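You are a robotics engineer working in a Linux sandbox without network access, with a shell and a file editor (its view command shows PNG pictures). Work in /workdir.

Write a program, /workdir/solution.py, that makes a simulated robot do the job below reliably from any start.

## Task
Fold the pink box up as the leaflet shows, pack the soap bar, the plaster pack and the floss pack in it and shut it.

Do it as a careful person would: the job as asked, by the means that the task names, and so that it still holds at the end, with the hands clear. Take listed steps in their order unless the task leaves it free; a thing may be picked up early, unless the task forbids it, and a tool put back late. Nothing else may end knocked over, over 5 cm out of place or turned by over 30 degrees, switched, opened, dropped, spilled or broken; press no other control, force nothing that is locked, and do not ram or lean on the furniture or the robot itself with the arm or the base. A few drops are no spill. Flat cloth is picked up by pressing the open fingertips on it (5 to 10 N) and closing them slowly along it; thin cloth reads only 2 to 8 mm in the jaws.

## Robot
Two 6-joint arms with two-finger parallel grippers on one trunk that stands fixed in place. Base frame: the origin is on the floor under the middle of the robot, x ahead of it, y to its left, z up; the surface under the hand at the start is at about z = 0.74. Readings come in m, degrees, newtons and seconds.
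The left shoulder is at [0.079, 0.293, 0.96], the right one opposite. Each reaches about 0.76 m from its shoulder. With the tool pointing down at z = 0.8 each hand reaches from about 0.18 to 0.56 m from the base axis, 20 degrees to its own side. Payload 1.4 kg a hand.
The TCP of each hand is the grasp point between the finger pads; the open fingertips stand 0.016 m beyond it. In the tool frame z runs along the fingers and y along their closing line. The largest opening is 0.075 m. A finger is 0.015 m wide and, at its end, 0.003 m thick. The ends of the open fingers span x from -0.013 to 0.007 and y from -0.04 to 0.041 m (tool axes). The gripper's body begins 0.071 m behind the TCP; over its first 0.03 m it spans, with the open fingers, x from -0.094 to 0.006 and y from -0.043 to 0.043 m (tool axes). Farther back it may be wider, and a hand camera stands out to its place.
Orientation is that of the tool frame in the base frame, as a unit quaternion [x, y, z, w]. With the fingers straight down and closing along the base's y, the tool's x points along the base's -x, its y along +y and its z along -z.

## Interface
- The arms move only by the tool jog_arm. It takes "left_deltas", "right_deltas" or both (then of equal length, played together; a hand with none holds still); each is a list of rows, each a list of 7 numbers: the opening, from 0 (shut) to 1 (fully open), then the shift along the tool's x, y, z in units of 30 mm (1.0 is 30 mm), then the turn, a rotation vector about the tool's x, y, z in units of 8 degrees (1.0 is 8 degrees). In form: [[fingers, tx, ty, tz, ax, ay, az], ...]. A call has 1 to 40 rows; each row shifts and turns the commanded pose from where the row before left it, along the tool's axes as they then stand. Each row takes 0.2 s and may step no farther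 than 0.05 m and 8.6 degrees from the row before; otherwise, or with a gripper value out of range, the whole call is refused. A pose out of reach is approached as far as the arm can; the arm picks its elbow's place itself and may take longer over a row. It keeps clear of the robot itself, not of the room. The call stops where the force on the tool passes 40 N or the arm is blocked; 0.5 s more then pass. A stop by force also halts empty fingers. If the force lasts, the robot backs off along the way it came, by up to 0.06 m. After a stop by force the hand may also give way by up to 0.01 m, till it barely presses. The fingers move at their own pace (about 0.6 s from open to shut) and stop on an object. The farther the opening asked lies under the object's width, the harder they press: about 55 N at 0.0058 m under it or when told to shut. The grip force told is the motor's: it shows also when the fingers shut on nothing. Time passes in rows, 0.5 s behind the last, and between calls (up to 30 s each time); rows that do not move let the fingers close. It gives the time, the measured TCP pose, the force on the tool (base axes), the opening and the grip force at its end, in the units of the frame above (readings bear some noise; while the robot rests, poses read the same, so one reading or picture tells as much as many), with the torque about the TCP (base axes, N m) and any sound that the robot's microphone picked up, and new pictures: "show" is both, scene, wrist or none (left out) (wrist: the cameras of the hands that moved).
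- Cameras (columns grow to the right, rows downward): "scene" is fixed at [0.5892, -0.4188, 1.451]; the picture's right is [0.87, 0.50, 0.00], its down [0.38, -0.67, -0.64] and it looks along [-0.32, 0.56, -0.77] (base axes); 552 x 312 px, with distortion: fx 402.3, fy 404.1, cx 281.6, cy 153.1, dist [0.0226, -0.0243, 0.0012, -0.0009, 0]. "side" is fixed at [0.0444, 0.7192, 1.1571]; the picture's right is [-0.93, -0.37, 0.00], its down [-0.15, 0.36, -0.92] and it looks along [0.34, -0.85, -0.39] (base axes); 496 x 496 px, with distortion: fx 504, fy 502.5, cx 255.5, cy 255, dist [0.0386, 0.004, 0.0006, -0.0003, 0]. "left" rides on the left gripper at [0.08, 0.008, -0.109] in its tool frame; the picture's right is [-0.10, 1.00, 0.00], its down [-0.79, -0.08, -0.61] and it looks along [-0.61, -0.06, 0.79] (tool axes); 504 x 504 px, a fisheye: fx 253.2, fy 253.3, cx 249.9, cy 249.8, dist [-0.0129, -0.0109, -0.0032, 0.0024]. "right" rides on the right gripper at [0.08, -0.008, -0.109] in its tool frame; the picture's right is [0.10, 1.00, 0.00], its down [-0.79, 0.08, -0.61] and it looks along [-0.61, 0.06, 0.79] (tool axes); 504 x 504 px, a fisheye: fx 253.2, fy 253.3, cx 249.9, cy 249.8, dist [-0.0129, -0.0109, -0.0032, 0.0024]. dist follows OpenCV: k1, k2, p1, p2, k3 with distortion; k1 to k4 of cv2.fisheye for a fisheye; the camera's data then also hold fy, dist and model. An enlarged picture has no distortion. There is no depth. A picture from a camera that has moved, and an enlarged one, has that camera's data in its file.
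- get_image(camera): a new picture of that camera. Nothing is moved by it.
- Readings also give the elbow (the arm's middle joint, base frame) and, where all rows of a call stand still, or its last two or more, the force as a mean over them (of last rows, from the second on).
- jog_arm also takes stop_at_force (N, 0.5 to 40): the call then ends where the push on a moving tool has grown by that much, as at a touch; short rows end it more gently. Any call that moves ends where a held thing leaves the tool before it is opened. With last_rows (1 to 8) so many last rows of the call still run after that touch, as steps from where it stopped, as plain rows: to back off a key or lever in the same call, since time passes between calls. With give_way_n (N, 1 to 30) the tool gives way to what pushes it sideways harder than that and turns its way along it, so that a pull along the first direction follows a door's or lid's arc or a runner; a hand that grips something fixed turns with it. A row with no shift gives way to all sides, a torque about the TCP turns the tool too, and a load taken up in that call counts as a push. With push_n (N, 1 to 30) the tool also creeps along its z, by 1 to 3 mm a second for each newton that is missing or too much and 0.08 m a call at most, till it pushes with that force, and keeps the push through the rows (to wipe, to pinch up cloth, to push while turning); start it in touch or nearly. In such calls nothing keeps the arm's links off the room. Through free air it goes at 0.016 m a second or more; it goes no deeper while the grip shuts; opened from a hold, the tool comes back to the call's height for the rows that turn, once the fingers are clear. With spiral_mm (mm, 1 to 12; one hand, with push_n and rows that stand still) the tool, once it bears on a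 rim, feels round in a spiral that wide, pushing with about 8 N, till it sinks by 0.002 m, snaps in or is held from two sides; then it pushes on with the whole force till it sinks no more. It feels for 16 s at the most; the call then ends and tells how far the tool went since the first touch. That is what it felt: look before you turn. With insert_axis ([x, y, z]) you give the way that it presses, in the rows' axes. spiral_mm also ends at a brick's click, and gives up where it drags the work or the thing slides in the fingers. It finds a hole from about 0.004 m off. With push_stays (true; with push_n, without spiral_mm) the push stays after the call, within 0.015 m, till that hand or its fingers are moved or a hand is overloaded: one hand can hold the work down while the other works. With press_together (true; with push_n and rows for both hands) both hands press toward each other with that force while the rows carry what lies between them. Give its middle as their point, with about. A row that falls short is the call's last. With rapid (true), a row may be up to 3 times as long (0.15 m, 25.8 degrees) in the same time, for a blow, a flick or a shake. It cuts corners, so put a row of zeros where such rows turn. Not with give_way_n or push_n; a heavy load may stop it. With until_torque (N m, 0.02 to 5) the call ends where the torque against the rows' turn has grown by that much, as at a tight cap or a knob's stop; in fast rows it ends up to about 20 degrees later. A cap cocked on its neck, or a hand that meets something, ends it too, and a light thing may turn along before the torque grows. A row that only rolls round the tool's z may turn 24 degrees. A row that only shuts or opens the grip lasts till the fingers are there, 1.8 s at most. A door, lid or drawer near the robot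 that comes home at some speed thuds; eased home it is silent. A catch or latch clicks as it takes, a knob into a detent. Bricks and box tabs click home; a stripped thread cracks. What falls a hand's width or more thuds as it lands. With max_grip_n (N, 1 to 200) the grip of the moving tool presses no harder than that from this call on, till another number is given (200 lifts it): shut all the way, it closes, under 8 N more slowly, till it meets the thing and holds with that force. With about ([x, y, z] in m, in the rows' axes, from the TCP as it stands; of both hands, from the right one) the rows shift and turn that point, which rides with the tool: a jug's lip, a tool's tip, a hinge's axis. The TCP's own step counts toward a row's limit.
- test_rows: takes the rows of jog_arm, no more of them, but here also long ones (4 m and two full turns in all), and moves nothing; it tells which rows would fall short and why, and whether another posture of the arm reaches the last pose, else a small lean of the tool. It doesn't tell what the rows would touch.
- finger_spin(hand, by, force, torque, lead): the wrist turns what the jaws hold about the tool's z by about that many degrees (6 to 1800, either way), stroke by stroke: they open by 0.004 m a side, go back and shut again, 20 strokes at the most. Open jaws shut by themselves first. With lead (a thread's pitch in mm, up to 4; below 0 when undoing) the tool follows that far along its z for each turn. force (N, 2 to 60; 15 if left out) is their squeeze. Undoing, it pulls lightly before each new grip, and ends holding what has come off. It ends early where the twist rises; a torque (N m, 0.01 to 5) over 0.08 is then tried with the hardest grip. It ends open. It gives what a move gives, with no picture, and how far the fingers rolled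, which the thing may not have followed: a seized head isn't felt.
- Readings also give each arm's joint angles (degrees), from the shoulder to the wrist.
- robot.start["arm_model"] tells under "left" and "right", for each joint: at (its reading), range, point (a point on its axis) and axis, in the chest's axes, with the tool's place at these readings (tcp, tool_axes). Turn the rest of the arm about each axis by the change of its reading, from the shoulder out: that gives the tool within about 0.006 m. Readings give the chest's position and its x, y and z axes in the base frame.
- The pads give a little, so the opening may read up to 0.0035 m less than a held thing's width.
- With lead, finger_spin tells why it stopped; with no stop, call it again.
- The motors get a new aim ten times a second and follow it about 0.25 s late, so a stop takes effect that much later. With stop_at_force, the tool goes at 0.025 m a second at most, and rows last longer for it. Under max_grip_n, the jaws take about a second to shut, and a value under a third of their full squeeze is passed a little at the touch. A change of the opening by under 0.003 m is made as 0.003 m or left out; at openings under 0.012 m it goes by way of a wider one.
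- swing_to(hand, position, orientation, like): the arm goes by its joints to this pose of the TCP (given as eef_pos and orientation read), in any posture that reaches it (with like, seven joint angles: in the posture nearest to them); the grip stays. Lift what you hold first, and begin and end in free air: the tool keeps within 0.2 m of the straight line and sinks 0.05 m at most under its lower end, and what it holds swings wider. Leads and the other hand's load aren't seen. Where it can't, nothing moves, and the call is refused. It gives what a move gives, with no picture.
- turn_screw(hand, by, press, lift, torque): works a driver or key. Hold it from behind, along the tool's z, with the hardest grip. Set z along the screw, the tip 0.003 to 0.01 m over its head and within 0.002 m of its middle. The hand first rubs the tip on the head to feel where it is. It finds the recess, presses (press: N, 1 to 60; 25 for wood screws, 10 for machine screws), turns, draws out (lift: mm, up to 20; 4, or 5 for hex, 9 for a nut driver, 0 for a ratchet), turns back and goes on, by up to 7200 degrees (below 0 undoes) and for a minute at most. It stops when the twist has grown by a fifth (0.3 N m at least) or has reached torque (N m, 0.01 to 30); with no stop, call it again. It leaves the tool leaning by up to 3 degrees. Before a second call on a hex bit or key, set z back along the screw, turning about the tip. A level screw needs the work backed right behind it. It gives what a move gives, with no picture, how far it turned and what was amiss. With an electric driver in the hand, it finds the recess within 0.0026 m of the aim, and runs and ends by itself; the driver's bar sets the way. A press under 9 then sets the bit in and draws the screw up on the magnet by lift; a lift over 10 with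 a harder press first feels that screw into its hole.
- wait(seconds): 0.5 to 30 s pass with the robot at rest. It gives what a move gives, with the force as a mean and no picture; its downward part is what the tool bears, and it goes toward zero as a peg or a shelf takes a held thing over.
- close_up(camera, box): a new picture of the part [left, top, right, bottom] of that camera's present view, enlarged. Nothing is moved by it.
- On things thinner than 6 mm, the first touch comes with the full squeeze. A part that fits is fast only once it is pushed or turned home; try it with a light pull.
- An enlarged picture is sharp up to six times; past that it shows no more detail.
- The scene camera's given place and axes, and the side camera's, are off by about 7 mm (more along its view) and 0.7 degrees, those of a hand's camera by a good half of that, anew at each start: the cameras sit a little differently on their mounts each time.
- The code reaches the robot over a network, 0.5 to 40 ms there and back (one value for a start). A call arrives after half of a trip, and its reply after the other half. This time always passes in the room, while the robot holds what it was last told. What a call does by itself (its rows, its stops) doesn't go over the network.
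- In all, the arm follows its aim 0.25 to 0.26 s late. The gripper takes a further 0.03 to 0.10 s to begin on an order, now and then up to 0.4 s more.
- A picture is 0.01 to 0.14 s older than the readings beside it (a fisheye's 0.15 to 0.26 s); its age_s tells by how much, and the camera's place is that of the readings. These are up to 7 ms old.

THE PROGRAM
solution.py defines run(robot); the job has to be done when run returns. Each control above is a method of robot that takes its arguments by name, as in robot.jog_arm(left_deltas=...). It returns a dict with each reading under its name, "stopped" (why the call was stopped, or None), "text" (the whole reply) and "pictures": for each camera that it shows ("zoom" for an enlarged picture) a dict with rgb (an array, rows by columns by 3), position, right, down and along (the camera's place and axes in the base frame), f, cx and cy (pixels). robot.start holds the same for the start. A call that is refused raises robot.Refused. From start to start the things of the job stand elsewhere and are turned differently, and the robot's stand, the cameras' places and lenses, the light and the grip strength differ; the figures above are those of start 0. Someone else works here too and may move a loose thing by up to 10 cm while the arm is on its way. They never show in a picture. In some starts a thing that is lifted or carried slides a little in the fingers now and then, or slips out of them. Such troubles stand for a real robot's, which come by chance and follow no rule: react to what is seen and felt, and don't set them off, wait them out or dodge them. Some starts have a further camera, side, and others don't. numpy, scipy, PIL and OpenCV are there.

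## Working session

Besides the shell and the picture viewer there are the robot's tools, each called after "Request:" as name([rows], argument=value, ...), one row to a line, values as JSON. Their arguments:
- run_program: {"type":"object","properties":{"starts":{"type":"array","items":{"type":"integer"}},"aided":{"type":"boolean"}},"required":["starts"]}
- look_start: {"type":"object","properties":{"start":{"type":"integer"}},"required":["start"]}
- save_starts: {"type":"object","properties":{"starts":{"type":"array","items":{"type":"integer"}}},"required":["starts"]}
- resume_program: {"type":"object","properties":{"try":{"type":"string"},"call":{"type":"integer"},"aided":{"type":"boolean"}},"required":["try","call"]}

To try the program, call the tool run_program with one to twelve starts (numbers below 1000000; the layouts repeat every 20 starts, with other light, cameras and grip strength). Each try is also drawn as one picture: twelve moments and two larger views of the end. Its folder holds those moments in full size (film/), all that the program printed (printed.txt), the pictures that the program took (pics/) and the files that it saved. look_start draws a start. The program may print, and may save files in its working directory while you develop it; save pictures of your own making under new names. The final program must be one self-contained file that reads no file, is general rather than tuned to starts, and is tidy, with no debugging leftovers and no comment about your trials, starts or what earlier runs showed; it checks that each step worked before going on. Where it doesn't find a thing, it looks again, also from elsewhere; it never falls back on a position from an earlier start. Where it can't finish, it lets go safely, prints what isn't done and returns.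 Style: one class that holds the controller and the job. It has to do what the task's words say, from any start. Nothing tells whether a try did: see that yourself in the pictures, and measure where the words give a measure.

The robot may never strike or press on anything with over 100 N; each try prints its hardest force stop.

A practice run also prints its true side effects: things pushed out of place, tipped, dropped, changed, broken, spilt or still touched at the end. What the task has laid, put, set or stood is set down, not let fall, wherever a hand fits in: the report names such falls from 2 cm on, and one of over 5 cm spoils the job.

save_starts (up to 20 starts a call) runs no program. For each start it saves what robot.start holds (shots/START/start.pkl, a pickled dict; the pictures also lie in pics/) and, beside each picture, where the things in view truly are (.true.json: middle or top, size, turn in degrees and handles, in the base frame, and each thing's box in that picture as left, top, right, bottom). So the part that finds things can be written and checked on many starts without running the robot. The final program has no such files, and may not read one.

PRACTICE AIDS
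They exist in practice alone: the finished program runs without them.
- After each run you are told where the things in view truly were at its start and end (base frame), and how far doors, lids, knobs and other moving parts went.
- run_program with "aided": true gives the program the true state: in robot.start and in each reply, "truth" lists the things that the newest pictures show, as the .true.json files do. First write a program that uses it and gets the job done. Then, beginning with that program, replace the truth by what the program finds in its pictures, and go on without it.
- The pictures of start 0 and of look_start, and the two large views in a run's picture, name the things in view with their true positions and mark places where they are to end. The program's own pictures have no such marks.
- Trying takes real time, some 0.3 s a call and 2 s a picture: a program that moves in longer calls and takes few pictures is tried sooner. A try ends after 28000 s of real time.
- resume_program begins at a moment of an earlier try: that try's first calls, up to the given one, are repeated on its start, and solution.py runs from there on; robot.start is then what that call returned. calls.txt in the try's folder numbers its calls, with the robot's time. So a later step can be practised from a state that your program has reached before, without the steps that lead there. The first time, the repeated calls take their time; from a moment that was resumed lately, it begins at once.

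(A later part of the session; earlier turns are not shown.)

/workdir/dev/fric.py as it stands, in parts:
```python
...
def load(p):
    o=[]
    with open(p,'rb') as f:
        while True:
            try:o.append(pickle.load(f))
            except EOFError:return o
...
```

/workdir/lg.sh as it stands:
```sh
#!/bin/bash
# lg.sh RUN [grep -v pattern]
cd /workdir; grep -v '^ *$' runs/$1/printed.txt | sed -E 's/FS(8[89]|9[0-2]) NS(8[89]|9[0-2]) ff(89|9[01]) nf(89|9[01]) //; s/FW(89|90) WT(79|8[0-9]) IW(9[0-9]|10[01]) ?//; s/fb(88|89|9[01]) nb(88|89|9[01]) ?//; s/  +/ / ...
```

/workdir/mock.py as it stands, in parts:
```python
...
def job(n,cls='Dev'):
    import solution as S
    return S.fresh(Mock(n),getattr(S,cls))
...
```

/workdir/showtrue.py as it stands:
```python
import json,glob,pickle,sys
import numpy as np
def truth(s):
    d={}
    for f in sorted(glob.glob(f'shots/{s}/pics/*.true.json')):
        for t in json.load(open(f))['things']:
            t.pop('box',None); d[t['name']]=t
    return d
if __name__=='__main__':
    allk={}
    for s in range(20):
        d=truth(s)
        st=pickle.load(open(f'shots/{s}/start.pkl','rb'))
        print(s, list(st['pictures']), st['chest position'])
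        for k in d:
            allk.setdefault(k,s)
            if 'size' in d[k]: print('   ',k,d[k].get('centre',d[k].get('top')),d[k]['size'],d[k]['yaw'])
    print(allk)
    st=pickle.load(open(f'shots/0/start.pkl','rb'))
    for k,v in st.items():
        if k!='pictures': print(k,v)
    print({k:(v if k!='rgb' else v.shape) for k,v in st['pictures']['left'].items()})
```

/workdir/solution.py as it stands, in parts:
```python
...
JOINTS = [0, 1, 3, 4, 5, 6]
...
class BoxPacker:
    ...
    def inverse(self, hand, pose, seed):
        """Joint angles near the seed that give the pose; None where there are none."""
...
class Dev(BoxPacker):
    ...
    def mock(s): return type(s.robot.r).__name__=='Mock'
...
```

Request:
run_program(starts=[0,1,2,3,7,10,11,13], aided=true)

```text
start 0: the program ran to its end; ended at 1221 s after 774 calls; force stops 0; side effects: none; picture: runs/064_start0/film.png
truly, at the start (base frame, m): pink box middle [0.306, -0.026, 0.741], turned 0.0 degrees; soap bar middle [0.489, 0.173, 0.75], turned 87.0 degrees; pink box inside top [0.306, -0.024, 0.743], turned 0.0 degrees; plaster pack middle [0.505, -0.013, 0.749], turned -90.0 degrees; floss pack middle [0.5, -0.121, 0.749], turned -112.0 degrees; pink box right lid wing middle [0.406, 0.185, 0.741], turned to 0.0 degrees (shut 90.0, open 0.0); pink box lid middle [0.305, 0.182, 0.741], turned to 0.0 degrees (shut 90.0, open 0.0); pink box back wall middle [0.305, 0.081, 0.741], turned to -0.0 degrees (shut 90.0, open 0.0); pink box right back ear middle [0.416, 0.081, 0.741], turned to 0.0 degrees (shut 90.0, open 0.0); pink box lid flap middle [0.304, 0.278, 0.741], turned to 0.0 degrees (shut 90.0, open 0.0); pink box left lid wing middle [0.204, 0.184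, 0.741], turned to 0.0 degrees (shut 90.0, open 0.0); pink box left back ear middle [0.194, 0.079, 0.741], turned to 0.0 degrees (shut 90.0, open 0.0); pink box wall top middle [0.307, -0.16, 0.741], turned to -0.0 degrees (shut 90.0, open 0.0); pink box front wall middle [0.307, -0.132, 0.741], turned to -0.0 degrees (shut 90.0, open 0.0); pink box inner wall middle [0.307, -0.187, 0.741], turned to 0.0 degrees (shut 90.0, open 0.0); pink box right side middle [0.417, -0.025, 0.741], turned to 0.0 degrees (shut 90.0, open 0.0)
truly, at the end (base frame, m): pink box middle [0.339, -0.041, 0.741], turned -1.0 degrees; soap bar middle [0.336, 0.003, 0.753], turned 179.0 degrees; pink box inside top [0.339, -0.04, 0.743], turned -1.0 degrees; plaster pack middle [0.323, -0.071, 0.752], turned 180.0 degrees; floss pack middle [0.383, -0.068, 0.762], turned 180.0 degrees; thread guard middle [0.237, -0.387, 0.762], turned 0.0 degrees; thread guard middle [0.323, -0.387, 0.756], turned 0.0 degrees; guard board middle [0.28, -0.43, 0.752], turned -90.0 degrees; thread guard middle [0.237, -0.473, 0.762], turned 0.0 degrees; thread guard middle [0.323, -0.473, 0.756], turned 0.0 degrees; spare wheel middle [0.44, -0.37, 0.752], turned 0.0 degrees; spare wheel middle [0.44, -0.495, 0.752], turned 0.0 degrees; pink box wall top middle [0.338, -0.12, 0.791], turned to 86.6 degrees (shut 90.0, open 0.0); pink box left front ear middle [0.281, -0.119, 0.766], turned to 89.6 degrees (shut 90.0, open 0.0); pink box front wall middle [0.338, -0.123, 0.766], turned to 89.4 degrees (shut 90.0, open 0.0); pink box inner wall middle [0.338, -0.116, 0.767], turned to 92.6 degrees (shut 90.0, open 0.0)
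truly, parts that move: pink box right lid wing turns from 90 (shut) to 0 (open) degrees: 0 at the start, 0 to 157.9 on the way, 92 at the end; pink box lid turns from 90 (shut) to 0 (open) degrees: 0 at the start, -0.3 to 93.3 on the way, 93.3 at the end; pink box back wall turns from 90 (shut) to 0 (open) degrees: -0 at the start, -0.9 to 90.7 on the way, 87.5 at the end; pink box right back ear turns from 90 (shut) to 0 (open) degrees: 0 at the start, -2.6 to 166.3 on the way, 89.5 at the end; pink box lid flap turns from 90 (shut) to 0 (open) degrees: 0 at the start, 0 to 103.2 on the way, 86.4 at the end; pink box left lid wing turns from 90 (shut) to 0 (open) degrees: 0 at the start, 0 to 156.5 on the way, 90.8 at the end; pink box left back ear turns from 90 (shut) to 0 (open) degrees: 0 at the start, -0.4 to 162 on the way, 89.4 at the end; pink box wall top turns from 90 (shut) to 0 (open) degrees: -0 at the start, -0.3 to 87.4 on the way, 86.6 at the end

start 1: the program ran to its end; ended at 1309 s after 822 calls; force stops 0; side effects: none; picture: runs/064_start1/film.png
truly, at the start (base frame, m): pink box middle [0.3, 0.032, 0.741], turned 161.0 degrees; soap bar middle [0.501, 0.209, 0.75], turned -96.0 degrees; pink box inside top [0.299, 0.03, 0.743], turned 161.0 degrees; plaster pack middle [0.493, -0.046, 0.749], turned -54.0 degrees; floss pack middle [0.444, -0.157, 0.749], turned -81.0 degrees; pink box front wall middle [0.334, 0.132, 0.741], turned to -0.0 degrees (shut 90.0, open 0.0); pink box wall top middle [0.343, 0.159, 0.741], turned to -0.0 degrees (shut 90.0, open 0.0); pink box inner wall middle [0.352, 0.185, 0.741], turned to 0.0 degrees (shut 90.0, open 0.0); pink box left back ear middle [0.371, -0.104, 0.741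], turned to 0.0 degrees (shut 90.0, open 0.0); pink box right front ear middle [0.229, 0.169, 0.741], turned to -0.0 degrees (shut 90.0, open 0.0); pink box left lid wing middle [0.328, -0.2, 0.741], turned to 0.0 degrees (shut 90.0, open 0.0); pink box back wall middle [0.266, -0.069, 0.741], turned to -0.0 degrees (shut 90.0, open 0.0); pink box lid middle [0.233, -0.164, 0.741], turned to 0.0 degrees (shut 90.0, open 0.0); pink box right side middle [0.194, 0.068, 0.741], turned to 0.0 degrees (shut 90.0, open 0.0); pink box left front ear middle [0.439, 0.098, 0.741], turned to -0.0 degrees (shut 90.0, open 0.0); pink box lid flap middle [0.202, -0.256, 0.741], turned to 0.0 degrees (shut 90.0, open 0.0)
truly, at the end (base frame, m): pink box middle [0.343, 0.034, 0.741], turned -179.0 degrees; soap bar middle [0.34, -0.003, 0.753], turned 1.0 degrees; pink box inside top [0.343, 0.032, 0.743], turned -179.0 degrees; plaster pack middle [0.312, 0.059, 0.752], turned 0.0 degrees; floss pack middle [0.38, 0.061, 0.752], turned -179.0 degrees; thread guard middle [0.323, -0.387, 0.756], turned 0.0 degrees; thread guard middle [0.237, -0.387, 0.762], turned 0.0 degrees; guard board middle [0.28, -0.43, 0.752], turned -90.0 degrees; thread guard middle [0.323, -0.473, 0.756], turned 0.0 degrees; thread guard middle [0.237, -0.473, 0.762], turned 0.0 degrees; spare wheel middle [0.44, -0.37, 0.752], turned 0.0 degrees; spare wheel middle [0.44, -0.495, 0.752], turned 0.0 degrees; pink box wall top middle [0.341, 0.112, 0.791], turned to 79.0 degrees (shut 90.0, open 0.0); pink box front wall middle [0.341, 0.116, 0.766], turned to 89.5 degrees (shut 90.0, open 0.0); pink box inner wall middle [0.341, 0.109, 0.768], turned to 100.0 degrees (shut 90.0, open 0.0); pink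 box lid flap middle [0.341, 0.104, 0.765], turned to 85.2 degrees (shut 90.0, open 0.0)
truly, parts that move: pink box front wall turns from 90 (shut) to 0 (open) degrees: -0 at the start, -0.1 to 90.7 on the way, 89.5 at the end; pink box wall top turns from 90 (shut) to 0 (open) degrees: -0 at the start, -0.5 to 82.9 on the way, 79 at the end; pink box inner wall turns from 90 (shut) to 0 (open) degrees: 0 at the start, -0.1 to 126.3 on the way, 100 at the end; pink box left back ear turns from 90 (shut) to 0 (open) degrees: 0 at the start, -2.1 to 167 on the way, 89.8 at the end; pink box right front ear turns from 90 (shut) to 0 (open) degrees: -0 at the start, -5.2 to 164.1 on the way, 89.6 at the end; pink box left lid wing turns from 90 (shut) to 0 (open) degrees: 0 at the start, 0 to 156.1 on the way, 90.9 at the end; pink box back wall turns from 90 (shut) to 0 (open) degrees: -0 at the start, -1.3 to 90.7 on the way, 87.6 at the end; pink box lid turns from 90 (shut) to 0 (open) degrees: 0 at the start, -0.3 to 94.5 on the way, 94.5 at the end

start 2: the program ran to its end; ended at 1374 s after 862 calls; force stops 0; side effects: none; picture: runs/064_start2/film.png
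truly, at the start (base frame, m): pink box middle [0.304, -0.175, 0.741], turned 6.0 degrees; soap bar middle [0.504, 0.048, 0.75], turned -94.0 degrees; pink box inside top [0.304, -0.174, 0.743], turned 6.0 degrees; plaster pack middle [0.5, -0.296, 0.749], turned 111.0 degrees; floss pack middle [0.489, -0.121, 0.749], turned -79.0 degrees; pink box lid middle [0.284, 0.031, 0.741], turned to 0.0 degrees (shut 90.0, open 0.0); pink box front wall middle [0.315, -0.281, 0.741], turned to -0.0 degrees (shut 90.0, open 0.0); pink box wall top middle [0.317, -0.309, 0.741], turned to -0.0 degrees (shut 90.0, open 0.0); pink box back wall middle [0.294, -0.07, 0.741], turned to -0.0 degrees (shut 90.0, open 0.0); pink box left lid wing middle [0.184, 0.024, 0.741], turned to 0.0 degrees (shut 90.0, open 0.0); pink box inner wall middle [0.32, -0.336, 0.741], turned to 0.0 degrees (shut 90.0, open 0.0); pink box left front ear middle [0.204, -0.293, 0.741], turned to -0.0 degrees (shut 90.0, open 0.0); pink box lid flap middle [0.275, 0.127, 0.741], turned to 0.0 degrees (shut 90.0, open 0.0); pink box right front ear middle [0.425, -0.271, 0.741], turned to -0.0 degrees (shut 90.0, open 0.0); pink box right lid wing middle [0.384, 0.044, 0.741], turned to 0.0 degrees (shut 90.0, open 0.0); pink box left back ear middle [0.184, -0.081, 0.741], turned to 0.0 degrees (shut 90.0, open 0.0)
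truly, at the end (base frame, m): pink box middle [0.338, -0.052, 0.741], turned 0.0 degrees; soap bar middle [0.337, -0.007, 0.753], turned 1.0 degrees; pink box inside top [0.338, -0.05, 0.743], turned 0.0 degrees; plaster pack middle [0.309, -0.08, 0.752], turned -180.0 degrees; floss pack middle [0.376, -0.081, 0.752], turned -180.0 degrees; thread guard middle [0.323, -0.487, 0.756], turned 0.0 degrees; thread guard middle [0.237, -0.487, 0.762], turned 0.0 degrees; guard board middle [0.28, -0.53, 0.752], turned -90.0 degrees; spare wheel middle [0.44, -0.47, 0.752], turned 0.0 degrees; pink box wall top middle [0.338, -0.13, 0.791], turned to 79.8 degrees (shut 90.0, open 0.0); thread guard middle [0.323, -0.573, 0.756], turned 0.0 degrees; thread guard middle [0.237, -0.573, 0.762], turned 0.0 degrees; pink box left front ear middle [0.281, -0.13, 0.766], turned to 89.6 degrees (shut 90.0, open 0.0); pink box front wall middle [0.338, -0.133, 0.766], turned to 89.5 degrees (shut 90.0, open 0.0); teal t-shirt middle [0.395, 0.563, 0.762], its own corners (two of the hem, then the upper outer ends) [[0.339, 0.517, 0.757], [0.342, 0.549, 0.741], [0.398, 0.534, 0.741], [0.341, 0.666, 0.741]], the middle of its top edge [0.429, 0.578, 0.744], 23% lying open; pink box inner wall middle [0.338, -0.126, 0.768], turned to 99.3 degrees (shut 90.0, open 0.0)
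truly, parts that move: pink box lid turns from 90 (shut) to 0 (open) degrees: 0 at the start, -0.4 to 94.5 on the way, 94.5 at the end; pink box front wall turns from 90 (shut) to 0 (open) degrees: -0 at the start, -0.1 to 90.7 on the way, 89.5 at the end; pink box wall top turns from 90 (shut) to 0 (open) degrees: -0 at the start, -0.4 to 80.6 on the way, 79.8 at the end; pink box back wall turns from 90 (shut) to 0 (open) degrees: -0 at the start, -1 to 90.6 on the way, 87.6 at the end; pink box left lid wing turns from 90 (shut) to 0 (open) degrees: 0 at the start, 0 to 158.4 on the way, 91.8 at the end; pink box inner wall turns from 90 (shut) to 0 (open) degrees: 0 at the start, -0.1 to 126.5 on the way, 99.3 at the end; pink box left front ear turns from 90 (shut) to 0 (open) degrees: -0 at the start, -1.4 to 167.3 on the way, 89.6 at the end; pink box lid flap turns from 90 (shut) to 0 (open) degrees: 0 at the start, 0 to 121 on the way, 85.3 at the end

start 3: the program ran to its end; ended at 1338 s after 859 calls; force stops 0; side effects: none; picture: runs/064_start3/film.png
truly, at the start (base frame, m): pink box middle [0.285, 0.048, 0.741], turned -9.0 degrees; soap bar middle [0.502, 0.144, 0.75], turned -87.0 degrees; pink box inside top [0.286, 0.05, 0.743], turned -9.0 degrees; plaster pack middle [0.475, -0.045, 0.749], turned -83.0 degrees; floss pack middle [0.43, -0.157, 0.749], turned -116.0 degrees; pink box right lid wing middle [0.418, 0.24, 0.741], turned to 0.0 degrees (shut 90.0, open 0.0); pink box right back ear middle [0.411, 0.135, 0.741], turned to 0.0 degrees (shut 90.0, open 0.0); pink box back wall middle [0.302, 0.153, 0.741], turned to -0.0 degrees (shut 90.0, open 0.0); pink box lid middle [0.318, 0.253, 0.741],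 turned to 0.0 degrees (shut 90.0, open 0.0); pink box right front ear middle [0.378, -0.075, 0.741], turned to -0.0 degrees (shut 90.0, open 0.0); pink box inner wall middle [0.26, -0.111, 0.741], turned to 0.0 degrees (shut 90.0, open 0.0); pink box wall top middle [0.264, -0.084, 0.741], turned to -0.0 degrees (shut 90.0, open 0.0); pink box front wall middle [0.269, -0.057, 0.741], turned to -0.0 degrees (shut 90.0, open 0.0); pink box right side middle [0.395, 0.031, 0.741], turned to 0.0 degrees (shut 90.0, open 0.0); pink box lid flap middle [0.333, 0.348, 0.741], turned to 0.0 degrees (shut 90.0, open 0.0); pink box left lid wing middle [0.218, 0.272, 0.741], turned to 0.0 degrees (shut 90.0, open 0.0)
truly, at the end (base frame, m): pink box middle [0.337, -0.051, 0.741], turned -2.0 degrees; soap bar middle [0.331, -0.005, 0.753], turned -3.0 degrees; pink box inside top [0.337, -0.049, 0.743], turned -2.0 degrees; plaster pack middle [0.304, -0.079, 0.752], turned 179.0 degrees; floss pack middle [0.373, -0.082, 0.752], turned 180.0 degrees; thread guard middle [0.237, -0.387, 0.762], turned 0.0 degrees; thread guard middle [0.323, -0.387, 0.756], turned 0.0 degrees; guard board middle [0.28, -0.43, 0.752], turned -90.0 degrees; thread guard middle [0.237, -0.473, 0.762], turned 0.0 degrees; thread guard middle [0.323, -0.473, 0.756], turned 0.0 degrees; spare wheel middle [0.44, -0.37, 0.752], turned 0.0 degrees; spare wheel middle [0.44, -0.495, 0.752], turned 0.0 degrees; pink box wall top middle [0.334, -0.129, 0.791], turned to 79.7 degrees (shut 90.0, open 0.0); pink box left front ear middle [0.277, -0.127, 0.766], turned to 89.6 degrees (shut 90.0, open 0.0); pink box front wall middle [0.334, -0.133, 0.766], turned to 89.5 degrees (shut 90.0, open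 0.0); pink box inner wall middle [0.334, -0.126, 0.768], turned to 99.3 degrees (shut 90.0, open 0.0)
truly, parts that move: pink box right lid wing turns from 90 (shut) to 0 (open) degrees: 0 at the start, 0 to 157.7 on the way, 92 at the end; pink box right back ear turns from 90 (shut) to 0 (open) degrees: 0 at the start, -3.8 to 165.9 on the way, 89.5 at the end; pink box back wall turns from 90 (shut) to 0 (open) degrees: -0 at the start, -1 to 90.7 on the way, 87.6 at the end; pink box lid turns from 90 (shut) to 0 (open) degrees: 0 at the start, -0.5 to 94.6 on the way, 94.6 at the end; pink box right front ear turns from 90 (shut) to 0 (open) degrees: -0 at the start, -3.8 to 166.3 on the way, 89.6 at the end; pink box inner wall turns from 90 (shut) to 0 (open) degrees: 0 at the start, 0 to 125.8 on the way, 99.3 at the end; pink box wall top turns from 90 (shut) to 0 (open) degrees: -0 at the start, -0.2 to 80.7 on the way, 79.7 at the end; pink box front wall turns from 90 (shut) to 0 (open) degrees: -0 at the start, -0.1 to 90.6 on the way, 89.5 at the end

start 7: the program ran to its end; ended at 1303 s after 837 calls; force stops 0; side effects: none; picture: runs/064_start7/film.png
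truly, at the start (base frame, m): pink box middle [0.272, 0.03, 0.741], turned 17.0 degrees; soap bar middle [0.498, 0.164, 0.75], turned -96.0 degrees; pink box inside top [0.272, 0.031, 0.743], turned 17.0 degrees; plaster pack middle [0.497, 0.064, 0.749], turned -101.0 degrees; floss pack middle [0.455, -0.178, 0.749], turned -124.0 degrees; pink box right back ear middle [0.347, 0.164, 0.741], turned to 0.0 degrees (shut 90.0, open 0.0); pink box inner wall middle [0.32, -0.125, 0.741], turned to -0.0 degrees (shut 90.0, open 0.0); pink box right lid wing middle [0.306, 0.261, 0.741], turned to 0.0 degrees (shut 90.0, open 0.0); pink box wall top middle [0.312, -0.098, 0.741], turned to -0.0 degrees (shut 90.0, open 0.0); pink box front wall middle [0.304, -0.072, 0.741], turned to -0.0 degrees (shut 90.0, open 0.0); pink box back wall middle [0.24, 0.131, 0.741], turned to -0.0 degrees (shut 90.0, open 0.0); pink box lid middle [0.21, 0.227, 0.741], turned to -0.0 degrees (shut 90.0, open 0.0); pink box right front ear middle [0.41, -0.04, 0.741], turned to -0.0 degrees (shut 90.0, open 0.0); pink box right side middle [0.378, 0.063, 0.741], turned to 0.0 degrees (shut 90.0, open 0.0); pink box left front ear middle [0.198, -0.106, 0.741], turned to -0.0 degrees (shut 90.0, open 0.0); pink box lid flap middle [0.181, 0.32, 0.741], turned to 0.0 degrees (shut 90.0, open 0.0)
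truly, at the end (base frame, m): pink box middle [0.343, -0.058, 0.741], turned 0.0 degrees; soap bar middle [0.341, -0.015, 0.753], turned 0.0 degrees; pink box inside top [0.343, -0.056, 0.743], turned 0.0 degrees; plaster pack middle [0.313, -0.082, 0.752], turned 0.0 degrees; floss pack middle [0.378, -0.088, 0.752], turned 180.0 degrees; thread guard middle [0.237, -0.387, 0.762], turned 0.0 degrees; thread guard middle [0.323, -0.387, 0.756], turned 0.0 degrees; guard board middle [0.28, -0.43, 0.752], turned -90.0 degrees; thread guard middle [0.237, -0.473, 0.762], turned 0.0 degrees; thread guard middle [0.323, -0.473, 0.756], turned 0.0 degrees; spare wheel middle [0.44, -0.37, 0.752], turned 0.0 degrees; pink box wall top middle [0.343, -0.136, 0.791], turned to 80.5 degrees (shut 90.0, open 0.0); spare wheel middle [0.44, -0.495, 0.752], turned 0.0 degrees; pink box left front ear middle [0.285, -0.136, 0.766], turned to 89.6 degrees (shut 90.0, open 0.0); pink box front wall middle [0.343, -0.14, 0.766], turned to 89.5 degrees (shut 90.0, open 0.0); pink box inner wall middle [0.343, -0.133, 0.767], turned to 98.6 degrees (shut 90.0, open 0.0)
truly, parts that move: pink box right back ear turns from 90 (shut) to 0 (open) degrees: 0 at the start, -0.9 to 163 on the way, 89.5 at the end; pink box inner wall turns from 90 (shut) to 0 (open) degrees: -0 at the start, -0 to 126.2 on the way, 98.6 at the end; pink box right lid wing turns from 90 (shut) to 0 (open) degrees: 0 at the start, 0 to 158.9 on the way, 92.6 at the end; pink box wall top turns from 90 (shut) to 0 (open) degrees: -0 at the start, -0.2 to 81.4 on the way, 80.5 at the end; pink box front wall turns from 90 (shut) to 0 (open) degrees: -0 at the start, -0.1 to 90.8 on the way, 89.5 at the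 end; pink box back wall turns from 90 (shut) to 0 (open) degrees: -0 at the start, -1.1 to 90.6 on the way, 87.6 at the end; pink box lid turns from 90 (shut) to 0 (open) degrees: -0 at the start, -0.4 to 94.9 on the way, 94.9 at the end; pink box right front ear turns from 90 (shut) to 0 (open) degrees: -0 at the start, -0.9 to 166.5 on the way, 89.6 at the end

start 10: the program ran to its end; ended at 1396 s after 878 calls; force stops 0; side effects: none; picture: runs/064_start10/film.png
truly, at the start (base frame, m): pink box middle [0.356, -0.039, 0.741], turned 28.0 degrees; soap bar middle [0.549, 0.044, 0.75], turned -102.0 degrees; pink box inside top [0.356, -0.038, 0.743], turned 28.0 degrees; plaster pack middle [0.561, -0.1, 0.749], turned -90.0 degrees; floss pack middle [0.492, -0.272, 0.749], turned 1.0 degrees; pink box left front ear middle [0.309, -0.186, 0.741], turned to -0.0 degrees (shut 90.0, open 0.0); pink box inner wall middle [0.432, -0.182, 0.741], turned to -0.0 degrees (shut 90.0, open 0.0); pink box wall top middle [0.419, -0.158, 0.741], turned to -0.0 degrees (shut 90.0, open 0.0); pink box back wall middle [0.306, 0.054, 0.741], turned to -0.0 degrees (shut 90.0, open 0.0); pink box lid middle [0.259, 0.144, 0.741], turned to -0.0 degrees (shut 90.0, open 0.0); pink box front wall middle [0.406, -0.133, 0.741], turned to -0.0 degrees (shut 90.0, open 0.0); pink box left back ear middle [0.209, 0.002, 0.741], turned to 0.0 degrees (shut 90.0, open 0.0); pink box left lid wing middle [0.168, 0.099, 0.741], turned to 0.0 degrees (shut 90.0, open 0.0); pink box right lid wing middle [0.346, 0.194, 0.741], turned to 0.0 degrees (shut 90.0, open 0.0); pink box right back ear middle [0.405, 0.106, 0.741], turned to 0.0 degrees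 (shut 90.0, open 0.0); pink box lid flap middle [0.214, 0.229, 0.741], turned to 0.0 degrees (shut 90.0, open 0.0)
truly, at the end (base frame, m): pink box middle [0.365, -0.031, 0.741], turned 3.0 degrees; soap bar middle [0.36, 0.005, 0.753], turned 9.0 degrees; pink box inside top [0.365, -0.03, 0.743], turned 3.0 degrees; plaster pack middle [0.333, -0.064, 0.752], turned -176.0 degrees; floss pack middle [0.417, -0.059, 0.752], turned 10.0 degrees; thread guard middle [0.287, -0.537, 0.762], turned 0.0 degrees; thread guard middle [0.373, -0.537, 0.756], turned 0.0 degrees; teal t-shirt middle [0.445, 0.512, 0.762], its own corners (two of the hem, then the upper outer ends) [[0.389, 0.467, 0.756], [0.392, 0.499, 0.741], [0.448, 0.484, 0.741], [0.391, 0.616, 0.741]], the middle of its top edge [0.479, 0.528, 0.744], 23% lying open; pink box wall top middle [0.369, -0.11, 0.791], turned to 78.9 degrees (shut 90.0, open 0.0); pink box left front ear middle [0.311, -0.113, 0.767], turned to 89.6 degrees (shut 90.0, open 0.0); guard board middle [0.33, -0.58, 0.752], turned -90.0 degrees; pink box lid flap middle [0.369, -0.101, 0.784], turned to 90.3 degrees (shut 90.0, open 0.0); pink box front wall middle [0.369, -0.113, 0.766], turned to 89.5 degrees (shut 90.0, open 0.0); pink box inner wall middle [0.369, -0.106, 0.768], turned to 100.1 degrees (shut 90.0, open 0.0); spare wheel middle [0.49, -0.52, 0.752], turned 0.0 degrees; thread guard middle [0.287, -0.623, 0.762], turned 0.0 degrees
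truly, parts that move: pink box left front ear turns from 90 (shut) to 0 (open) degrees: -0 at the start, -2.2 to 165.3 on the way, 89.6 at the end; pink box inner wall turns from 90 (shut) to 0 (open) degrees: -0 at the start, -0.1 to 126.9 on the way, 100.1 at the end; pink box wall top turns from 90 (shut) to 0 (open) degrees: -0 at the start, -0.1 to 80.6 on the way, 78.9 at the end; pink box back wall turns from 90 (shut) to 0 (open) degrees: -0 at the start, -0.5 to 90.7 on the way, 87 at the end; pink box lid turns from 90 (shut) to 0 (open) degrees: -0 at the start, -0.3 to 88.3 on the way, 88 at the end; pink box front wall turns from 90 (shut) to 0 (open) degrees: -0 at the start, -0.3 to 90.8 on the way, 89.5 at the end; pink box left back ear turns from 90 (shut) to 0 (open) degrees: 0 at the start, -2.2 to 161.2 on the way, 89.3 at the end; pink box left lid wing turns from 90 (shut) to 0 (open) degrees: 0 at the start, 0 to 158 on the way, 91.7 at the end

start 11: the program ran to its end; ended at 1557 s after 964 calls; force stops 0; side effects: none; picture: runs/064_start11/film.png
truly, at the start (base frame, m): pink box middle [0.471, 0.019, 0.741], turned 14.0 degrees; soap bar middle [0.65, 0.125, 0.75], turned -75.0 degrees; pink box inside top [0.471, 0.021, 0.743], turned 14.0 degrees; plaster pack middle [0.661, -0.05, 0.749], turned -90.0 degrees; floss pack middle [0.617, -0.254, 0.749], turned 51.0 degrees; pink box left front ear middle [0.389, -0.112, 0.741], turned to -0.0 degrees (shut 90.0, open 0.0); pink box inner wall middle [0.51, -0.138, 0.741], turned to 0.0 degrees (shut 90.0, open 0.0); pink box wall top middle [0.504, -0.111, 0.741], turned to -0.0 degrees (shut 90.0, open 0.0); pink box left side middle [0.363, -0.008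, 0.741], turned to 0.0 degrees (shut 90.0, open 0.0); pink box front wall middle [0.497, -0.084, 0.741], turned to -0.0 degrees (shut 90.0, open 0.0); pink box left back ear middle [0.338, 0.095, 0.741], turned to 0.0 degrees (shut 90.0, open 0.0); pink box left lid wing middle [0.322, 0.199, 0.741], turned to 0.0 degrees (shut 90.0, open 0.0); pink box back wall middle [0.445, 0.122, 0.741], turned to -0.0 degrees (shut 90.0, open 0.0); pink box lid middle [0.421, 0.22, 0.741], turned to 0.0 degrees (shut 90.0, open 0.0); pink box lid flap middle [0.398, 0.314, 0.741], turned to 0.0 degrees (shut 90.0, open 0.0); pink box right front ear middle [0.605, -0.058, 0.741], turned to -0.0 degrees (shut 90.0, open 0.0)
truly, at the end (base frame, m): pink box middle [0.403, -0.05, 0.741], turned 0.0 degrees; soap bar middle [0.397, -0.005, 0.753], turned -1.0 degrees; pink box inside top [0.403, -0.049, 0.743], turned 0.0 degrees; plaster pack middle [0.369, -0.08, 0.752], turned 178.0 degrees; thread guard middle [0.387, -0.487, 0.762], turned 0.0 degrees; thread guard middle [0.473, -0.487, 0.756], turned 0.0 degrees; pink box wall top middle [0.402, -0.129, 0.791], turned to 85.6 degrees (shut 90.0, open 0.0); pink box left front ear middle [0.345, -0.128, 0.766], turned to 89.6 degrees (shut 90.0, open 0.0); thread guard middle [0.387, -0.573, 0.762], turned 0.0 degrees; guard board middle [0.43, -0.53, 0.752], turned -90.0 degrees; pink box front wall middle [0.402, -0.132, 0.766], turned to 89.4 degrees (shut 90.0, open 0.0); pink box inner wall middle [0.402, -0.125, 0.767], turned to 93.5 degrees (shut 90.0, open 0.0); pink box lid flap middle [0.402, -0.12, 0.764], turned to 84.8 degrees (shut 90.0, open 0.0); pink box right front ear middle [0.459, -0.129, 0.766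], turned to 89.6 degrees (shut 90.0, open 0.0); thread guard middle [0.473, -0.573, 0.756], turned 0.0 degrees; pink box left side middle [0.316, -0.05, 0.766], turned to 89.7 degrees (shut 90.0, open 0.0)
truly, parts that move: pink box left front ear turns from 90 (shut) to 0 (open) degrees: -0 at the start, -4.3 to 166.1 on the way, 89.6 at the end; pink box inner wall turns from 90 (shut) to 0 (open) degrees: 0 at the start, -0.1 to 125.3 on the way, 93.5 at the end; pink box wall top turns from 90 (shut) to 0 (open) degrees: -0 at the start, -0.9 to 86.4 on the way, 85.6 at the end; pink box left side turns from 90 (shut) to 0 (open) degrees: 0 at the start, 0 to 136.6 on the way, 89.7 at the end; pink box front wall turns from 90 (shut) to 0 (open) degrees: -0 at the start, -0.3 to 90.6 on the way, 89.4 at the end; pink box left back ear turns from 90 (shut) to 0 (open) degrees: 0 at the start, -4.3 to 162.6 on the way, 89.6 at the end; pink box left lid wing turns from 90 (shut) to 0 (open) degrees: 0 at the start, 0 to 158.3 on the way, 92.1 at the end; pink box back wall turns from 90 (shut) to 0 (open) degrees: -0 at the start, -0.9 to 90.7 on the way, 87.6 at the end

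start 13: the program ran to its end; ended at 1930 s after 1152 calls; force stops 0; side effects: postbox on the floor; picture: runs/064_start13/film.png
truly, at the start (base frame, m): pink box middle [0.444, -0.187, 0.741], turned 15.0 degrees; soap bar middle [0.65, 0.018, 0.75], turned -101.0 degrees; pink box inside top [0.444, -0.185, 0.743], turned 15.0 degrees; plaster pack middle [0.644, 0.134, 0.749], turned 22.0 degrees; floss pack middle [0.633, -0.109, 0.749], turned -99.0 degrees; pink box left back ear middle [0.309, -0.115, 0.741], turned to 0.0 degrees (shut 90.0, open 0.0); pink box left side middle [0.337, -0.217, 0.741], turned to 0.0 degrees (shut 90.0, open 0.0); pink box back wall middle [0.416, -0.085, 0.741], turned to -0.0 degrees (shut 90.0, open 0.0); pink box left lid wing middle [0.291, -0.011, 0.741], turned to 0.0 degrees (shut 90.0, open 0.0); pink box left front ear middle [0.366, -0.32, 0.741], turned to -0.0 degrees (shut 90.0, open 0.0); pink box lid middle [0.389, 0.013, 0.741], turned to -0.0 degrees (shut 90.0, open 0.0); pink box front wall middle [0.472, -0.29, 0.741], turned to -0.0 degrees (shut 90.0, open 0.0); pink box wall top middle [0.48, -0.316, 0.741], turned to -0.0 degrees (shut 90.0, open 0.0); teal t-shirt middle [0.545, 0.513, 0.762], its own corners (two of the hem, then the upper outer ends) [[0.489, 0.467, 0.756], [0.492, 0.499, 0.741], [0.548, 0.484, 0.741], [0.491, 0.616, 0.741]], the middle of its top edge [0.579, 0.528, 0.744], 23% lying open; pink box right back ear middle [0.523, -0.056, 0.741], turned to 0.0 degrees (shut 90.0, open 0.0); pink box right side middle [0.551, -0.158, 0.741], turned to 0.0 degrees (shut 90.0, open 0.0)
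truly, at the end (base frame, m): pink box middle [0.167, -0.35, 0.001], turned -151.0 degrees; soap bar middle [0.202, -0.354, 0.013], turned 21.0 degrees; pink box inside top [0.168, -0.351, 0.003], turned -151.0 degrees; plaster pack middle [0.5, 0.103, 0.749], turned 24.0 degrees; floss pack middle [0.187, -0.293, 0.012], turned 23.0 degrees; thread guard middle [0.387, -0.537, 0.762], turned 0.0 degrees; thread guard middle [0.473, -0.537, 0.756], turned 0.0 degrees; guard board middle [0.43, -0.58, 0.752], turned -90.0 degrees; thread guard middle [0.387, -0.623, 0.762], turned 0.0 degrees; teal t-shirt middle [0.545, 0.513, 0.762], its own corners (two of the hem, then the upper outer ends) [[0.489, 0.467, 0.756], [0.492, 0.499, 0.741], [0.548, 0.484, 0.741], [0.491, 0.616, 0.741]], the middle of its top edge [0.579, 0.528, 0.744], 23% lying open; thread guard middle [0.473, -0.623, 0.756], turned 0.0 degrees; spare wheel middle [0.59, -0.52, 0.752], turned 0.0 degrees
truly, parts that move: pink box left back ear turns from 90 (shut) to 0 (open) degrees: 0 at the start, -5 to 160.7 on the way, 91.3 at the end; pink box left side turns from 90 (shut) to 0 (open) degrees: 0 at the start, 0 to 136.9 on the way, 88.8 at the end; pink box back wall turns from 90 (shut) to 0 (open) degrees: -0 at the start, -1.4 to 90.6 on the way, 40.7 at the end; pink box left lid wing turns from 90 (shut) to 0 (open) degrees: 0 at the start, 0 to 157.7 on the way, 92.5 at the end; pink box left front ear turns from 90 (shut) to 0 (open) degrees: -0 at the start, -5 to 164.6 on the way, 89.6 at the end; pink box lid turns from 90 (shut) to 0 (open) degrees: -0 at the start, -0.3 to 11.9 on the way, 0 at the end; pink box front wall turns from 90 (shut) to 0 (open) degrees: -0 at the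 start, -0.1 to 90.7 on the way, 89.5 at the end; pink box wall top turns from 90 (shut) to 0 (open) degrees: -0 at the start, -0.2 to 82.3 on the way, 81.2 at the end
```

```bash
cd /workdir; cp -r src src_064
for s in 0 1 2 3 7 10 11 13; do echo "== $s"; W=190 ./lg.sh 064_start$s | grep -E 'MISHAP|Mishap|DONE|find_box|stopped|out of reach' | grep -v 'held thing left' | head -12; done; python3 dev/pin.py 064_start{0,1,2,3,7,10,11,13} | sed -E 's/#[0-9]+ //g; s/ w[0-9\/]+ mv[0-9]+//g'
```

```text
== 0
DONE
== 1
1005.8 #635 press_on: L[-2.4 186.6 7.1] w0.0 g38 F[1 0 0] box(344 59 -172.0 t0) fb95 nb91 fw91 nw20 FL61 stopped in row 19 (left hand): the arm was blocked; the commanded pose is now the mea
DONE
== 2
1293.3 #806 MISHAP Failed ['shut']: box(338 -48 0.0 t0) fb93 nb90 BW41 LID44 fw94 nw93 FL68
Mishap: the lid does not stay shut.
 find_box #820 err[3.1 -2.1 0. ] -0.4 BW+40 LID-41 fw+6 nw-3 FL+23
DONE
== 3
1259.3 #804 MISHAP Failed ['shut']: box(337 -52 -2.0 t0) fb94 nb89 BW41 LID46 fw92 nw92 FL69
Mishap: the lid does not stay shut.
 find_box #818 err[7. 0.9 0. ] 0.3 nb+4 FW+3 BW+43 LID-44 fw+6 nw-2 FL+24
DONE
== 7
1225.4 #782 MISHAP Failed ['shut']: box(344 -56 0.0 t0) fb92 nb89 BW41 LID44 fw93 nw92 FL67
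Mishap: the lid does not stay shut.
 find_box #796 err[10.9 3.4 0. ] -0.8 nb-3 BW+41 LID-47 FL+25
DONE
== 10
213.6 #131 MISHAP Failed ['fold_sides', 'make_room', 'shift_box', 'shift_box', 'grip_wall']: box(355 -40 28.0 t0) FS80 ff-1 fb-1
Mishap: the wall is not between the fingers.
 find_box #145 err[-4. -6. 0.] -1.1
392.5 #249 MISHAP Failed ['fold_sides', 'crease', 'crease']: box(377 -26 5.0 t0) FS79 NS14 ff-1 fb-1
Mishap: the near side does not stay up.
 find_box #263 err[-3.9 -6.8 0. ] -0.9
724.5 #468 jaws: R[-57.9 -73.6 24.5] w17.7 g0 F[-1 0 0] box(363 -21 1.0 t0) fb94 nb92 right hand out of reach, approached as far as the arm can: row 1 (row 1: the arm can't take that pose fr
1248.0 #781 MISHAP Failed ['pack', 'pack_good', 'put_in', 'carry_path', 'leaning']: box(366 -33 2.0 t0) fb94 nb92 BW40 fw93 nw92 FL58
Mishap: the left arm cannot reach [0.508, -0.002, 0.829].
 find_box #796 err[7.1 -16.1 0. ] 7.3 WT+2
DONE
== 11
259.8 #157 MISHAP Failed ['fold_sides', 'crease', 'crease', 'start_fold']: box(448 6 10.0 t0) 
Mishap: the near side does not come off the table.
 find_box #171 err[-1.8 -3.1 0. ] -0.1
1121.5 #699 press_on: R[-1.7 188.2 6.4] w0.0 g36 F[0 1 1] box(403 -85 -6.0 t0) fb95 nb92 fw94 nw24 FL58 stopped in row 18 (right hand): the arm was blocked; the commanded pose is now the mea
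1478.6 #909 MISHAP Failed ['shut']: box(403 -47 -1.0 t0) fb95 nb92 BW41 LID42 fw94 nw92 FL65
Mishap: the lid does not stay shut.
 find_box #923 err[-3. -4.6 0. ] 0.0 nb-5 WT-5 IW+5 BW+38 LID-38 fw+7 nw-2 FL+23
DONE
== 13
250.0 #151 MISHAP Failed ['fold_sides', 'crease', 'crease', 'start_fold']: box(419 -191 12.0 t0) NS6
Mishap: the near side does not come off the table.
 find_box #165 err[2.7 -5. 0. ] -0.3
521.6 #316 MISHAP Failed ['fold_sides', 'crease', 'crease', 'start_fold', 'pinch_lift', 'travel', 'move', 'move', 'move_both', 'command_for']: box(401 -27 1.0 t0) FS5 NS80 nf-1 nb-1
Mishap: the right arm cannot reach [0.515, -0.084, 0.771].
 find_box #330 err[-14. -6.9 0. ] -5.6 FS+12 NS-9
1370.8 #843 press_on: R[-2.1 187. 6.6] w0.0 g38 F[0 0 0] box(405 -83 -6.0 t0) fb93 nb91 fw94 nw21 FL59 stopped in row 18 (right hand): the arm was blocked; the commanded pose is now the meas
1720.8 #1032 grasp: L[229.8 217.5 23.6] w31.5 g0 F[2 -1 0] box(403 -34 1.0 t0) fb93 nb91 BW41 fw94 nw92 FL59 left hand out of reach, approached as far as the arm can: row 1 (row 1: the arm c
1721.5 #1033 grasp: L[239.2 215.3 36.5] w31.5 g0 F[1 0 0] box(403 -34 1.0 t0) fb93 nb91 BW41 fw94 nw92 FL59 left hand out of reach, approached as far as the arm can: row 1 (row 1: the arm ca
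1765.4 #1064 MISHAP Failed ['pack', 'pack_good', 'put_in', 'look', 'look']: box(167 -350 -151.0 t0) fb93 nb91 BW41 fw94 nw92 FL59
Mishap: the box is not where it was.
 find_box #1079 err[315.9 210.5 0. ] 94.1 nb-4 BW+54
064_start0 fs 0>7; fs 7>13; ns 0>12; iw 0>8; iw 8>16; f 0>12; f 12>26; fw 1>13; fw 13>23; nw 0>13; nw 13>24
064_start1 fs -0>7; fs 7>17; ns 0>8; ns 8>14; ns 14>23; iw 0>8; iw 8>17; f 0>8; f 8>19; fw 0>9; fw 9>19; nw 0>11; nw 11>20
064_start2 fs 0>8; fs 8>10; fs 10>14; ns -0>7; ns 7>12; iw -0>8; iw 8>17; f 0>7; f 7>17; fw 0>7; fw 7>19; nw 0>12; nw 12>22
064_start3 fs 0>8; fs 8>14; ns 0>12; iw 0>9; iw 9>16; f 0>9; f 9>20; fw 0>10; fw 10>21; nw 0>10; nw 10>21
064_start7 fs 0>8; fs 8>13; ns 0>8; ns 8>19; iw -0>9; iw 9>16; f 0>12; f 12>26; fw 0>13; fw 13>26; nw 0>12; nw 12>22
064_start10 fs 0>7; fs 7>16; ns 0>7; ns 7>13; iw -0>10; iw 10>17; f 0>13; f 13>22; fw 0>10; fw 10>20; nw 0>12; nw 12>21
064_start11 nfe -0>0; fs -0>0; nfe 0>0; nbe 0>0; nfe 0>0; nfe 0>0; ns 0>10; ns 10>19; fs 0>7; fs 7>17; iw -0>8; iw 8>17; f 0>10; f 10>21; fw 0>9; fw 9>21; nw 0>12; nw 12>24
064_start13 iw -0>98; ns 4>3; ns 5>4; ns 4>6; ns 6>4; ns 4>4; ns 6>12; ns 12>20; fs 0>5; fs 5>9; fs 9>18; iw 0>10; iw 10>19; f 0>13; f 13>23; fw 0>8; fw 8>20; nw 0>12; nw 12>21
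```

```bash
cd /workdir; W=210 ./lg.sh 064_start13 | sed -n '/CKPT lid/,$p' | head -60
```

```text
1411.2 #872 CKPT lid: box(405 -83 -6.0 t0) fb93 nb91 fw94 nw92 FL59
 shift to [405. -40. 0.]
 look #876 right grip_wall: m[2] err[4.2 -6. 0. ] -1.0 nb-4 hand[-0. 0.5 -0.1]
 look #886 right make_room: m[1] err[4.9 -7.4 0. ] -1.3 nb-4 hand[-0.5 -0.4 -0.3]
1430.3 #886 shifted: box(402 -34 1.0 t0) fb93 nb91 fw94 nw92 FL59
 drag soap bar to [570. 9. 38.]
 sight #890 bring_within_reach True sc0.87 soap(656 10 75) true(650 18 750 -101 t0)
 sight #899 bring_within_reach True sc0.92 soap(574 8 47) true(566 14 750 -135 t0)
 drag soap bar to [574.3 7.6 27. ]
 sight #902 bring_within_reach True sc0.92 soap(572 5 46) true(566 14 750 -135 t0)
 sight #909 bring_within_reach False sc0.92 soap(575 5 44) true(566 14 750 -136 t0)
 drag floss pack to [604. -113. -10.]
 sight #913 bring_within_reach True sc0.82 flos(631 -119 -8) true(633 -109 749 -99 t0)
 sight #922 bring_within_reach False sc0.89 flos(607 -111 -100) true(605 -104 749 -101 t0)
 drag floss pack to [576.9 -111. -100. ]
 sight #925 bring_within_reach True sc0.87 flos(604 -112 -102) true(605 -104 749 -101 t0)
 sight #934 bring_within_reach True sc0.88 flos(579 -112 -98) true(579 -106 749 -99 t0)
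 drag plaster pack to [634. 188. -19.]
 sight #938 bring_within_reach True sc0.80 plas(649 127 21) true(644 134 749 22 t0)
 sight #945 bring_within_reach True sc0.86 plas(639 182 -9) true(630 185 749 -9 t0)
 drag plaster pack to [639.4 182.4 -29. ]
 sight #948 bring_within_reach True sc0.86 plas(637 177 -9) true(630 185 749 -9 t0)
 sight #956 bring_within_reach False sc0.84 plas(640 178 -13) true(630 185 749 -9 t0)
 look #960 right press_on: m[7] err[4. -8. 0.] -1.4 nb-4 hand[0. 0.5 0.6]
 look #965 left grip_wall: m[44, 46] err[3.6 -7. 0. ] -1.2 nb-4 hand[-2. -3.3 0. ]
 look #985 right raise_back: m[3] err[3.4 -5.7 0. ] -1.0 nb-4 BW-2 LID+4 hand[-0.1 0.1 -0. ]
1647.7 #985 CKPT back: box(402 -34 1.0 t0) fb93 nb91 BW41 fw94 nw92 FL59
 sight #989 grasp True sc0.91 soap(570 8 44) true(566 14 750 -136 t0)
 look #997 right put_in: m[22] err[4.7 -5.7 0. ] -0.9 nb-4 hand[-1. -1.1 -0.4]
 sight #1006 pack_good True sc0.94 soap(407 -3 -1) true(398 3 753 -179 t0)
 sight #1009 grasp True sc0.92 flos(581 -112 -102) true(579 -106 749 -99 t0)
 look #1019 right put_in: m[77, 87] err[3.9 -5.5 0. ] -0.9 nb-4 hand[-0.7 -0.3 0. ]
 sight #1026 pack_good False sc0.68 flos(445 -71 -89) true(439 -61 752 -178 t0)
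 drag plaster pack to [639.7 208.4 -13. ]
 sight #1030 grasp True sc0.83 plas(640 178 -15) true(630 185 749 -9 t0)
1720.8 #1032 grasp: L[229.8 217.5 23.6] w31.5 g0 F[2 -1 0] box(403 -34 1.0 t0) fb93 nb91 BW41 fw94 nw92 FL59 left hand out of reach, approached as far as the arm can: row 1 (row 1: the arm can't take that pose 
1721.5 #1033 grasp: L[239.2 215.3 36.5] w31.5 g0 F[1 0 0] box(403 -34 1.0 t0) fb93 nb91 BW41 fw94 nw92 FL59 left hand out of reach, approached as far as the arm can: row 1 (row 1: the arm can't take that pose f
 sight #1039 grasp False sc0.85 plas(662 199 -15) true(647 208 749 -8 t0)
 drag plaster pack to [632. 199.1 -15. ]
 sight #1044 grasp True sc0.87 plas(654 200 -6) true(647 208 749 -8 t0)
 sight #1053 grasp True sc0.88 plas(641 199 -15) true(631 207 749 -12 t0)
 sight #1056 grasp True sc0.87 plas(638 200 -11) true(631 207 749 -12 t0)
1764.3 #1062 put_in: L[-30.2 -25.8 69.1] w45.3 g7 F[1 -1 0] box(167 -350 -151.0 t0) fb93 nb91 BW41 fw94 nw92 FL59 heard: thud
 look #1064 left put_in: m[812, 342] err[335.9 238.5 0. ] 109.1 nb-4 hand[0. 0. 0.]
1765.4 #1064 MISHAP Failed ['pack', 'pack_good', 'put_in', 'look', 'look']: box(167 -350 -151.0 t0) fb93 nb91 BW41 fw94 nw92 FL59
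Mishap: the box is not where it was.
 find_box #1079 err[315.9 210.5 0. ] 94.1 nb-4 BW+54
 sight #1082 grasp True sc0.83 plas(635 204 -13) true(632 212 749 -10 t0)
 look #1093 left put_in: m[660, 264] err[327.9 106.5 0. ] 70.1 nb-4 BW+54 hand[0. 0. 0.]
1806.2 #1093 MISHAP Failed ['pack', 'pack_good', 'put_in', 'look', 'look']: box(167 -350 -151.0 t0) fb93 nb91 BW41 fw94 nw92 FL59
Mishap: the box is not where it was.
 find_box #1108 err[395.9 42.5 0. ] 94.1 nb-4 BW+19
 drag plaster pack to [515. 84.1 27. ]
 sight #1111 grasp True sc0.87 plas(639 205 -12) true(631 214 749 -10 t0)
 sight #1118 grasp True sc0.87 plas(526 96 21) true(522 104 749 21 t0)
 drag plaster pack to [496.2 96. 21. ]
 sight #1121 grasp True sc0.74 plas(526 98 16) true(522 104 749 21 t0)
 sight #1128 grasp True sc0.81 plas(508 96 16) true(502 103 749 24 t0)
 sight #1132 grasp False sc0.87 plas(508 98 28) true(502 103 749 24 t0)
 sight #1135 grasp True sc0.87 plas(507 97 21) true(502 103 749 24 t0)
```

```bash
cd /workdir; cat > dev/rows.py <<'E'
import pickle,sys,numpy as np
sys.path.insert(0,'/workdir')
from solution import *
import mock
np.set_printoptions(precision=0,suppress=True,linewidth=200)
s=mock.job(int(sys.argv[1].split('start')[1])%20)
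f=open('runs/%s/jogs.pkl'%sys.argv[1],'rb');a,b=int(sys.argv[2]),int(sys.argv[3]);k=int(sys.argv[4]) if len(sys.argv)>4 else 3
while True:
    try:d=pickle.load(f)
    except EOFError:break
    r=d['reading']
    if a<=d['n']<=b:
        for h,rows in d['steps'].items():
            print(d['n'],d['who'],h,'t%.1f'%r['time'],len(rows),'q0',np.degrees(d['q0'][h]),'->',np.array(r[h+'_joint angles'])[JOINTS],*[v for kk,v in r.items() if 'reach' in kk])
            q=d['q0'][h]
            for i,(p,w) in enumerate(rows):
                q2=s.inverse(h,p,q);q=q if q2 is None else q2
                if k and (i%k==k-1 or i==len(rows)-1):print('     ',i,p[:3,3]*1000,p[:3,2]*100,None if q2 is None else np.degrees(q))
E
python3 dev/rows.py 064_start13 1054 1062 3; python3 dev/rows.py 064_start13 1032 1032 1; tail -n +1060 runs/064_start13/calls.txt | head -4 | cut -c1-150
```

```text
1054 go_over left t1749.8 7 q0 [ 8. 68. 38. 56. 87. -8.] -> [ 8. 62. 48. 43. 87. -6.]
      2 [602. 216. 934.] [ 45. -13. -88.] [ 8. 52. 42. 59. 87. -8.]
      5 [628. 211. 859.] [ 46. -13. -88.] [ 8. 59. 46. 47. 86. -6.]
      6 [628. 211. 822.] [ 44. -13. -89.] [ 8. 63. 47. 44. 86. -6.]
1057 grasp left t1752.1 3 q0 [ 8. 62. 48. 43. 86. -6.] -> [ 8. 63. 54. 35. 88. -3.]
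      2 [625. 212. 779.] [ 45.  -9. -89.] [ 9. 64. 54. 35. 89. -2.]
1058 grasp left t1752.9 1 q0 [ 8. 63. 54. 35. 88. -3.] -> [ 9. 64. 55. 34. 89. -2.]
      0 [625. 210. 775.] [ 45.  -9. -89.] [ 9. 64. 54. 34. 89. -2.]
1059 grasp left t1754.0 3 q0 [ 9. 64. 55. 34. 89. -2.] -> [ 9. 66. 55. 31. 89. -2.]
      2 [625. 211. 753.] [ 45.  -9. -89.] [ 9. 66. 55. 31. 89. -2.]
1060 grasp left t1754.7 1 q0 [ 9. 66. 55. 31. 89. -2.] -> [ 9. 66. 56. 30. 89. -2.]
      0 [624. 211. 750.] [ 45.  -9. -89.] [ 9. 66. 56. 30. 89. -2.]
1061 jaws left t1757.3 1 q0 [ 9. 66. 56. 30. 89. -2.] -> [ 9. 66. 56. 30. 88. -2.]
      0 [624. 211. 750.] [ 45.  -9. -89.] [ 9. 66. 56. 30. 89. -2.]
1062 put_in left t1764.3 28 q0 [ 9. 66. 56. 30. 88. -2.] -> [ 53.  42.  84.  38. 112.  48.]
      2 [625. 211. 803.] [ 44.  -9. -89.] [ 9. 62. 52. 39. 89. -2.]
      5 [626. 172. 821.] [ 49. -11. -87.] [13. 60. 52. 37. 90.  2.]
      8 [628. 113. 821.] [ 55. -12. -83.] [19. 61. 53. 32. 93.  9.]
      11 [629.  54. 820.] [ 61. -13. -78.] [24. 64. 49. 29. 97. 15.]
      14 [612.   9. 820.] [ 63. -13. -76.] [ 29.  64.  50.  27. 102.  20.]
      17 [556.  -5. 821.] [ 60.  -9. -80.] [ 34.  55.  65.  26. 105.  25.]
      20 [500. -19. 822.] [ 56.  -6. -83.] [ 39.  49.  74.  27. 108.  31.]
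      23 [444. -34. 823.] [ 52.  -2. -86.] [ 45.  45.  80.  31. 110.  38.]
      26 [389. -48. 824.] [ 47.   2. -88.] [ 51.  42.  83.  36. 112.  46.]
      27 [370. -53. 825.] [ 46.   3. -89.] [ 53.  42.  84.  39. 112.  49.]
1032 grasp left t1720.8 1 q0 [  9.  78.  25.  57.  80. -21.] -> [ 10.  82.  18.  60.  80. -21.] row 1 (row 1: the arm can't take that pose from this posture; short by 0.003 m and 0.0 degrees)
      0 [632. 189. 786.] [ 32. -23. -92.] None
1060 1754.7 s jog_arm
1061 1757.3 s jog_arm
1062 1764.3 s jog_arm
1063 1765.4 s wait
```

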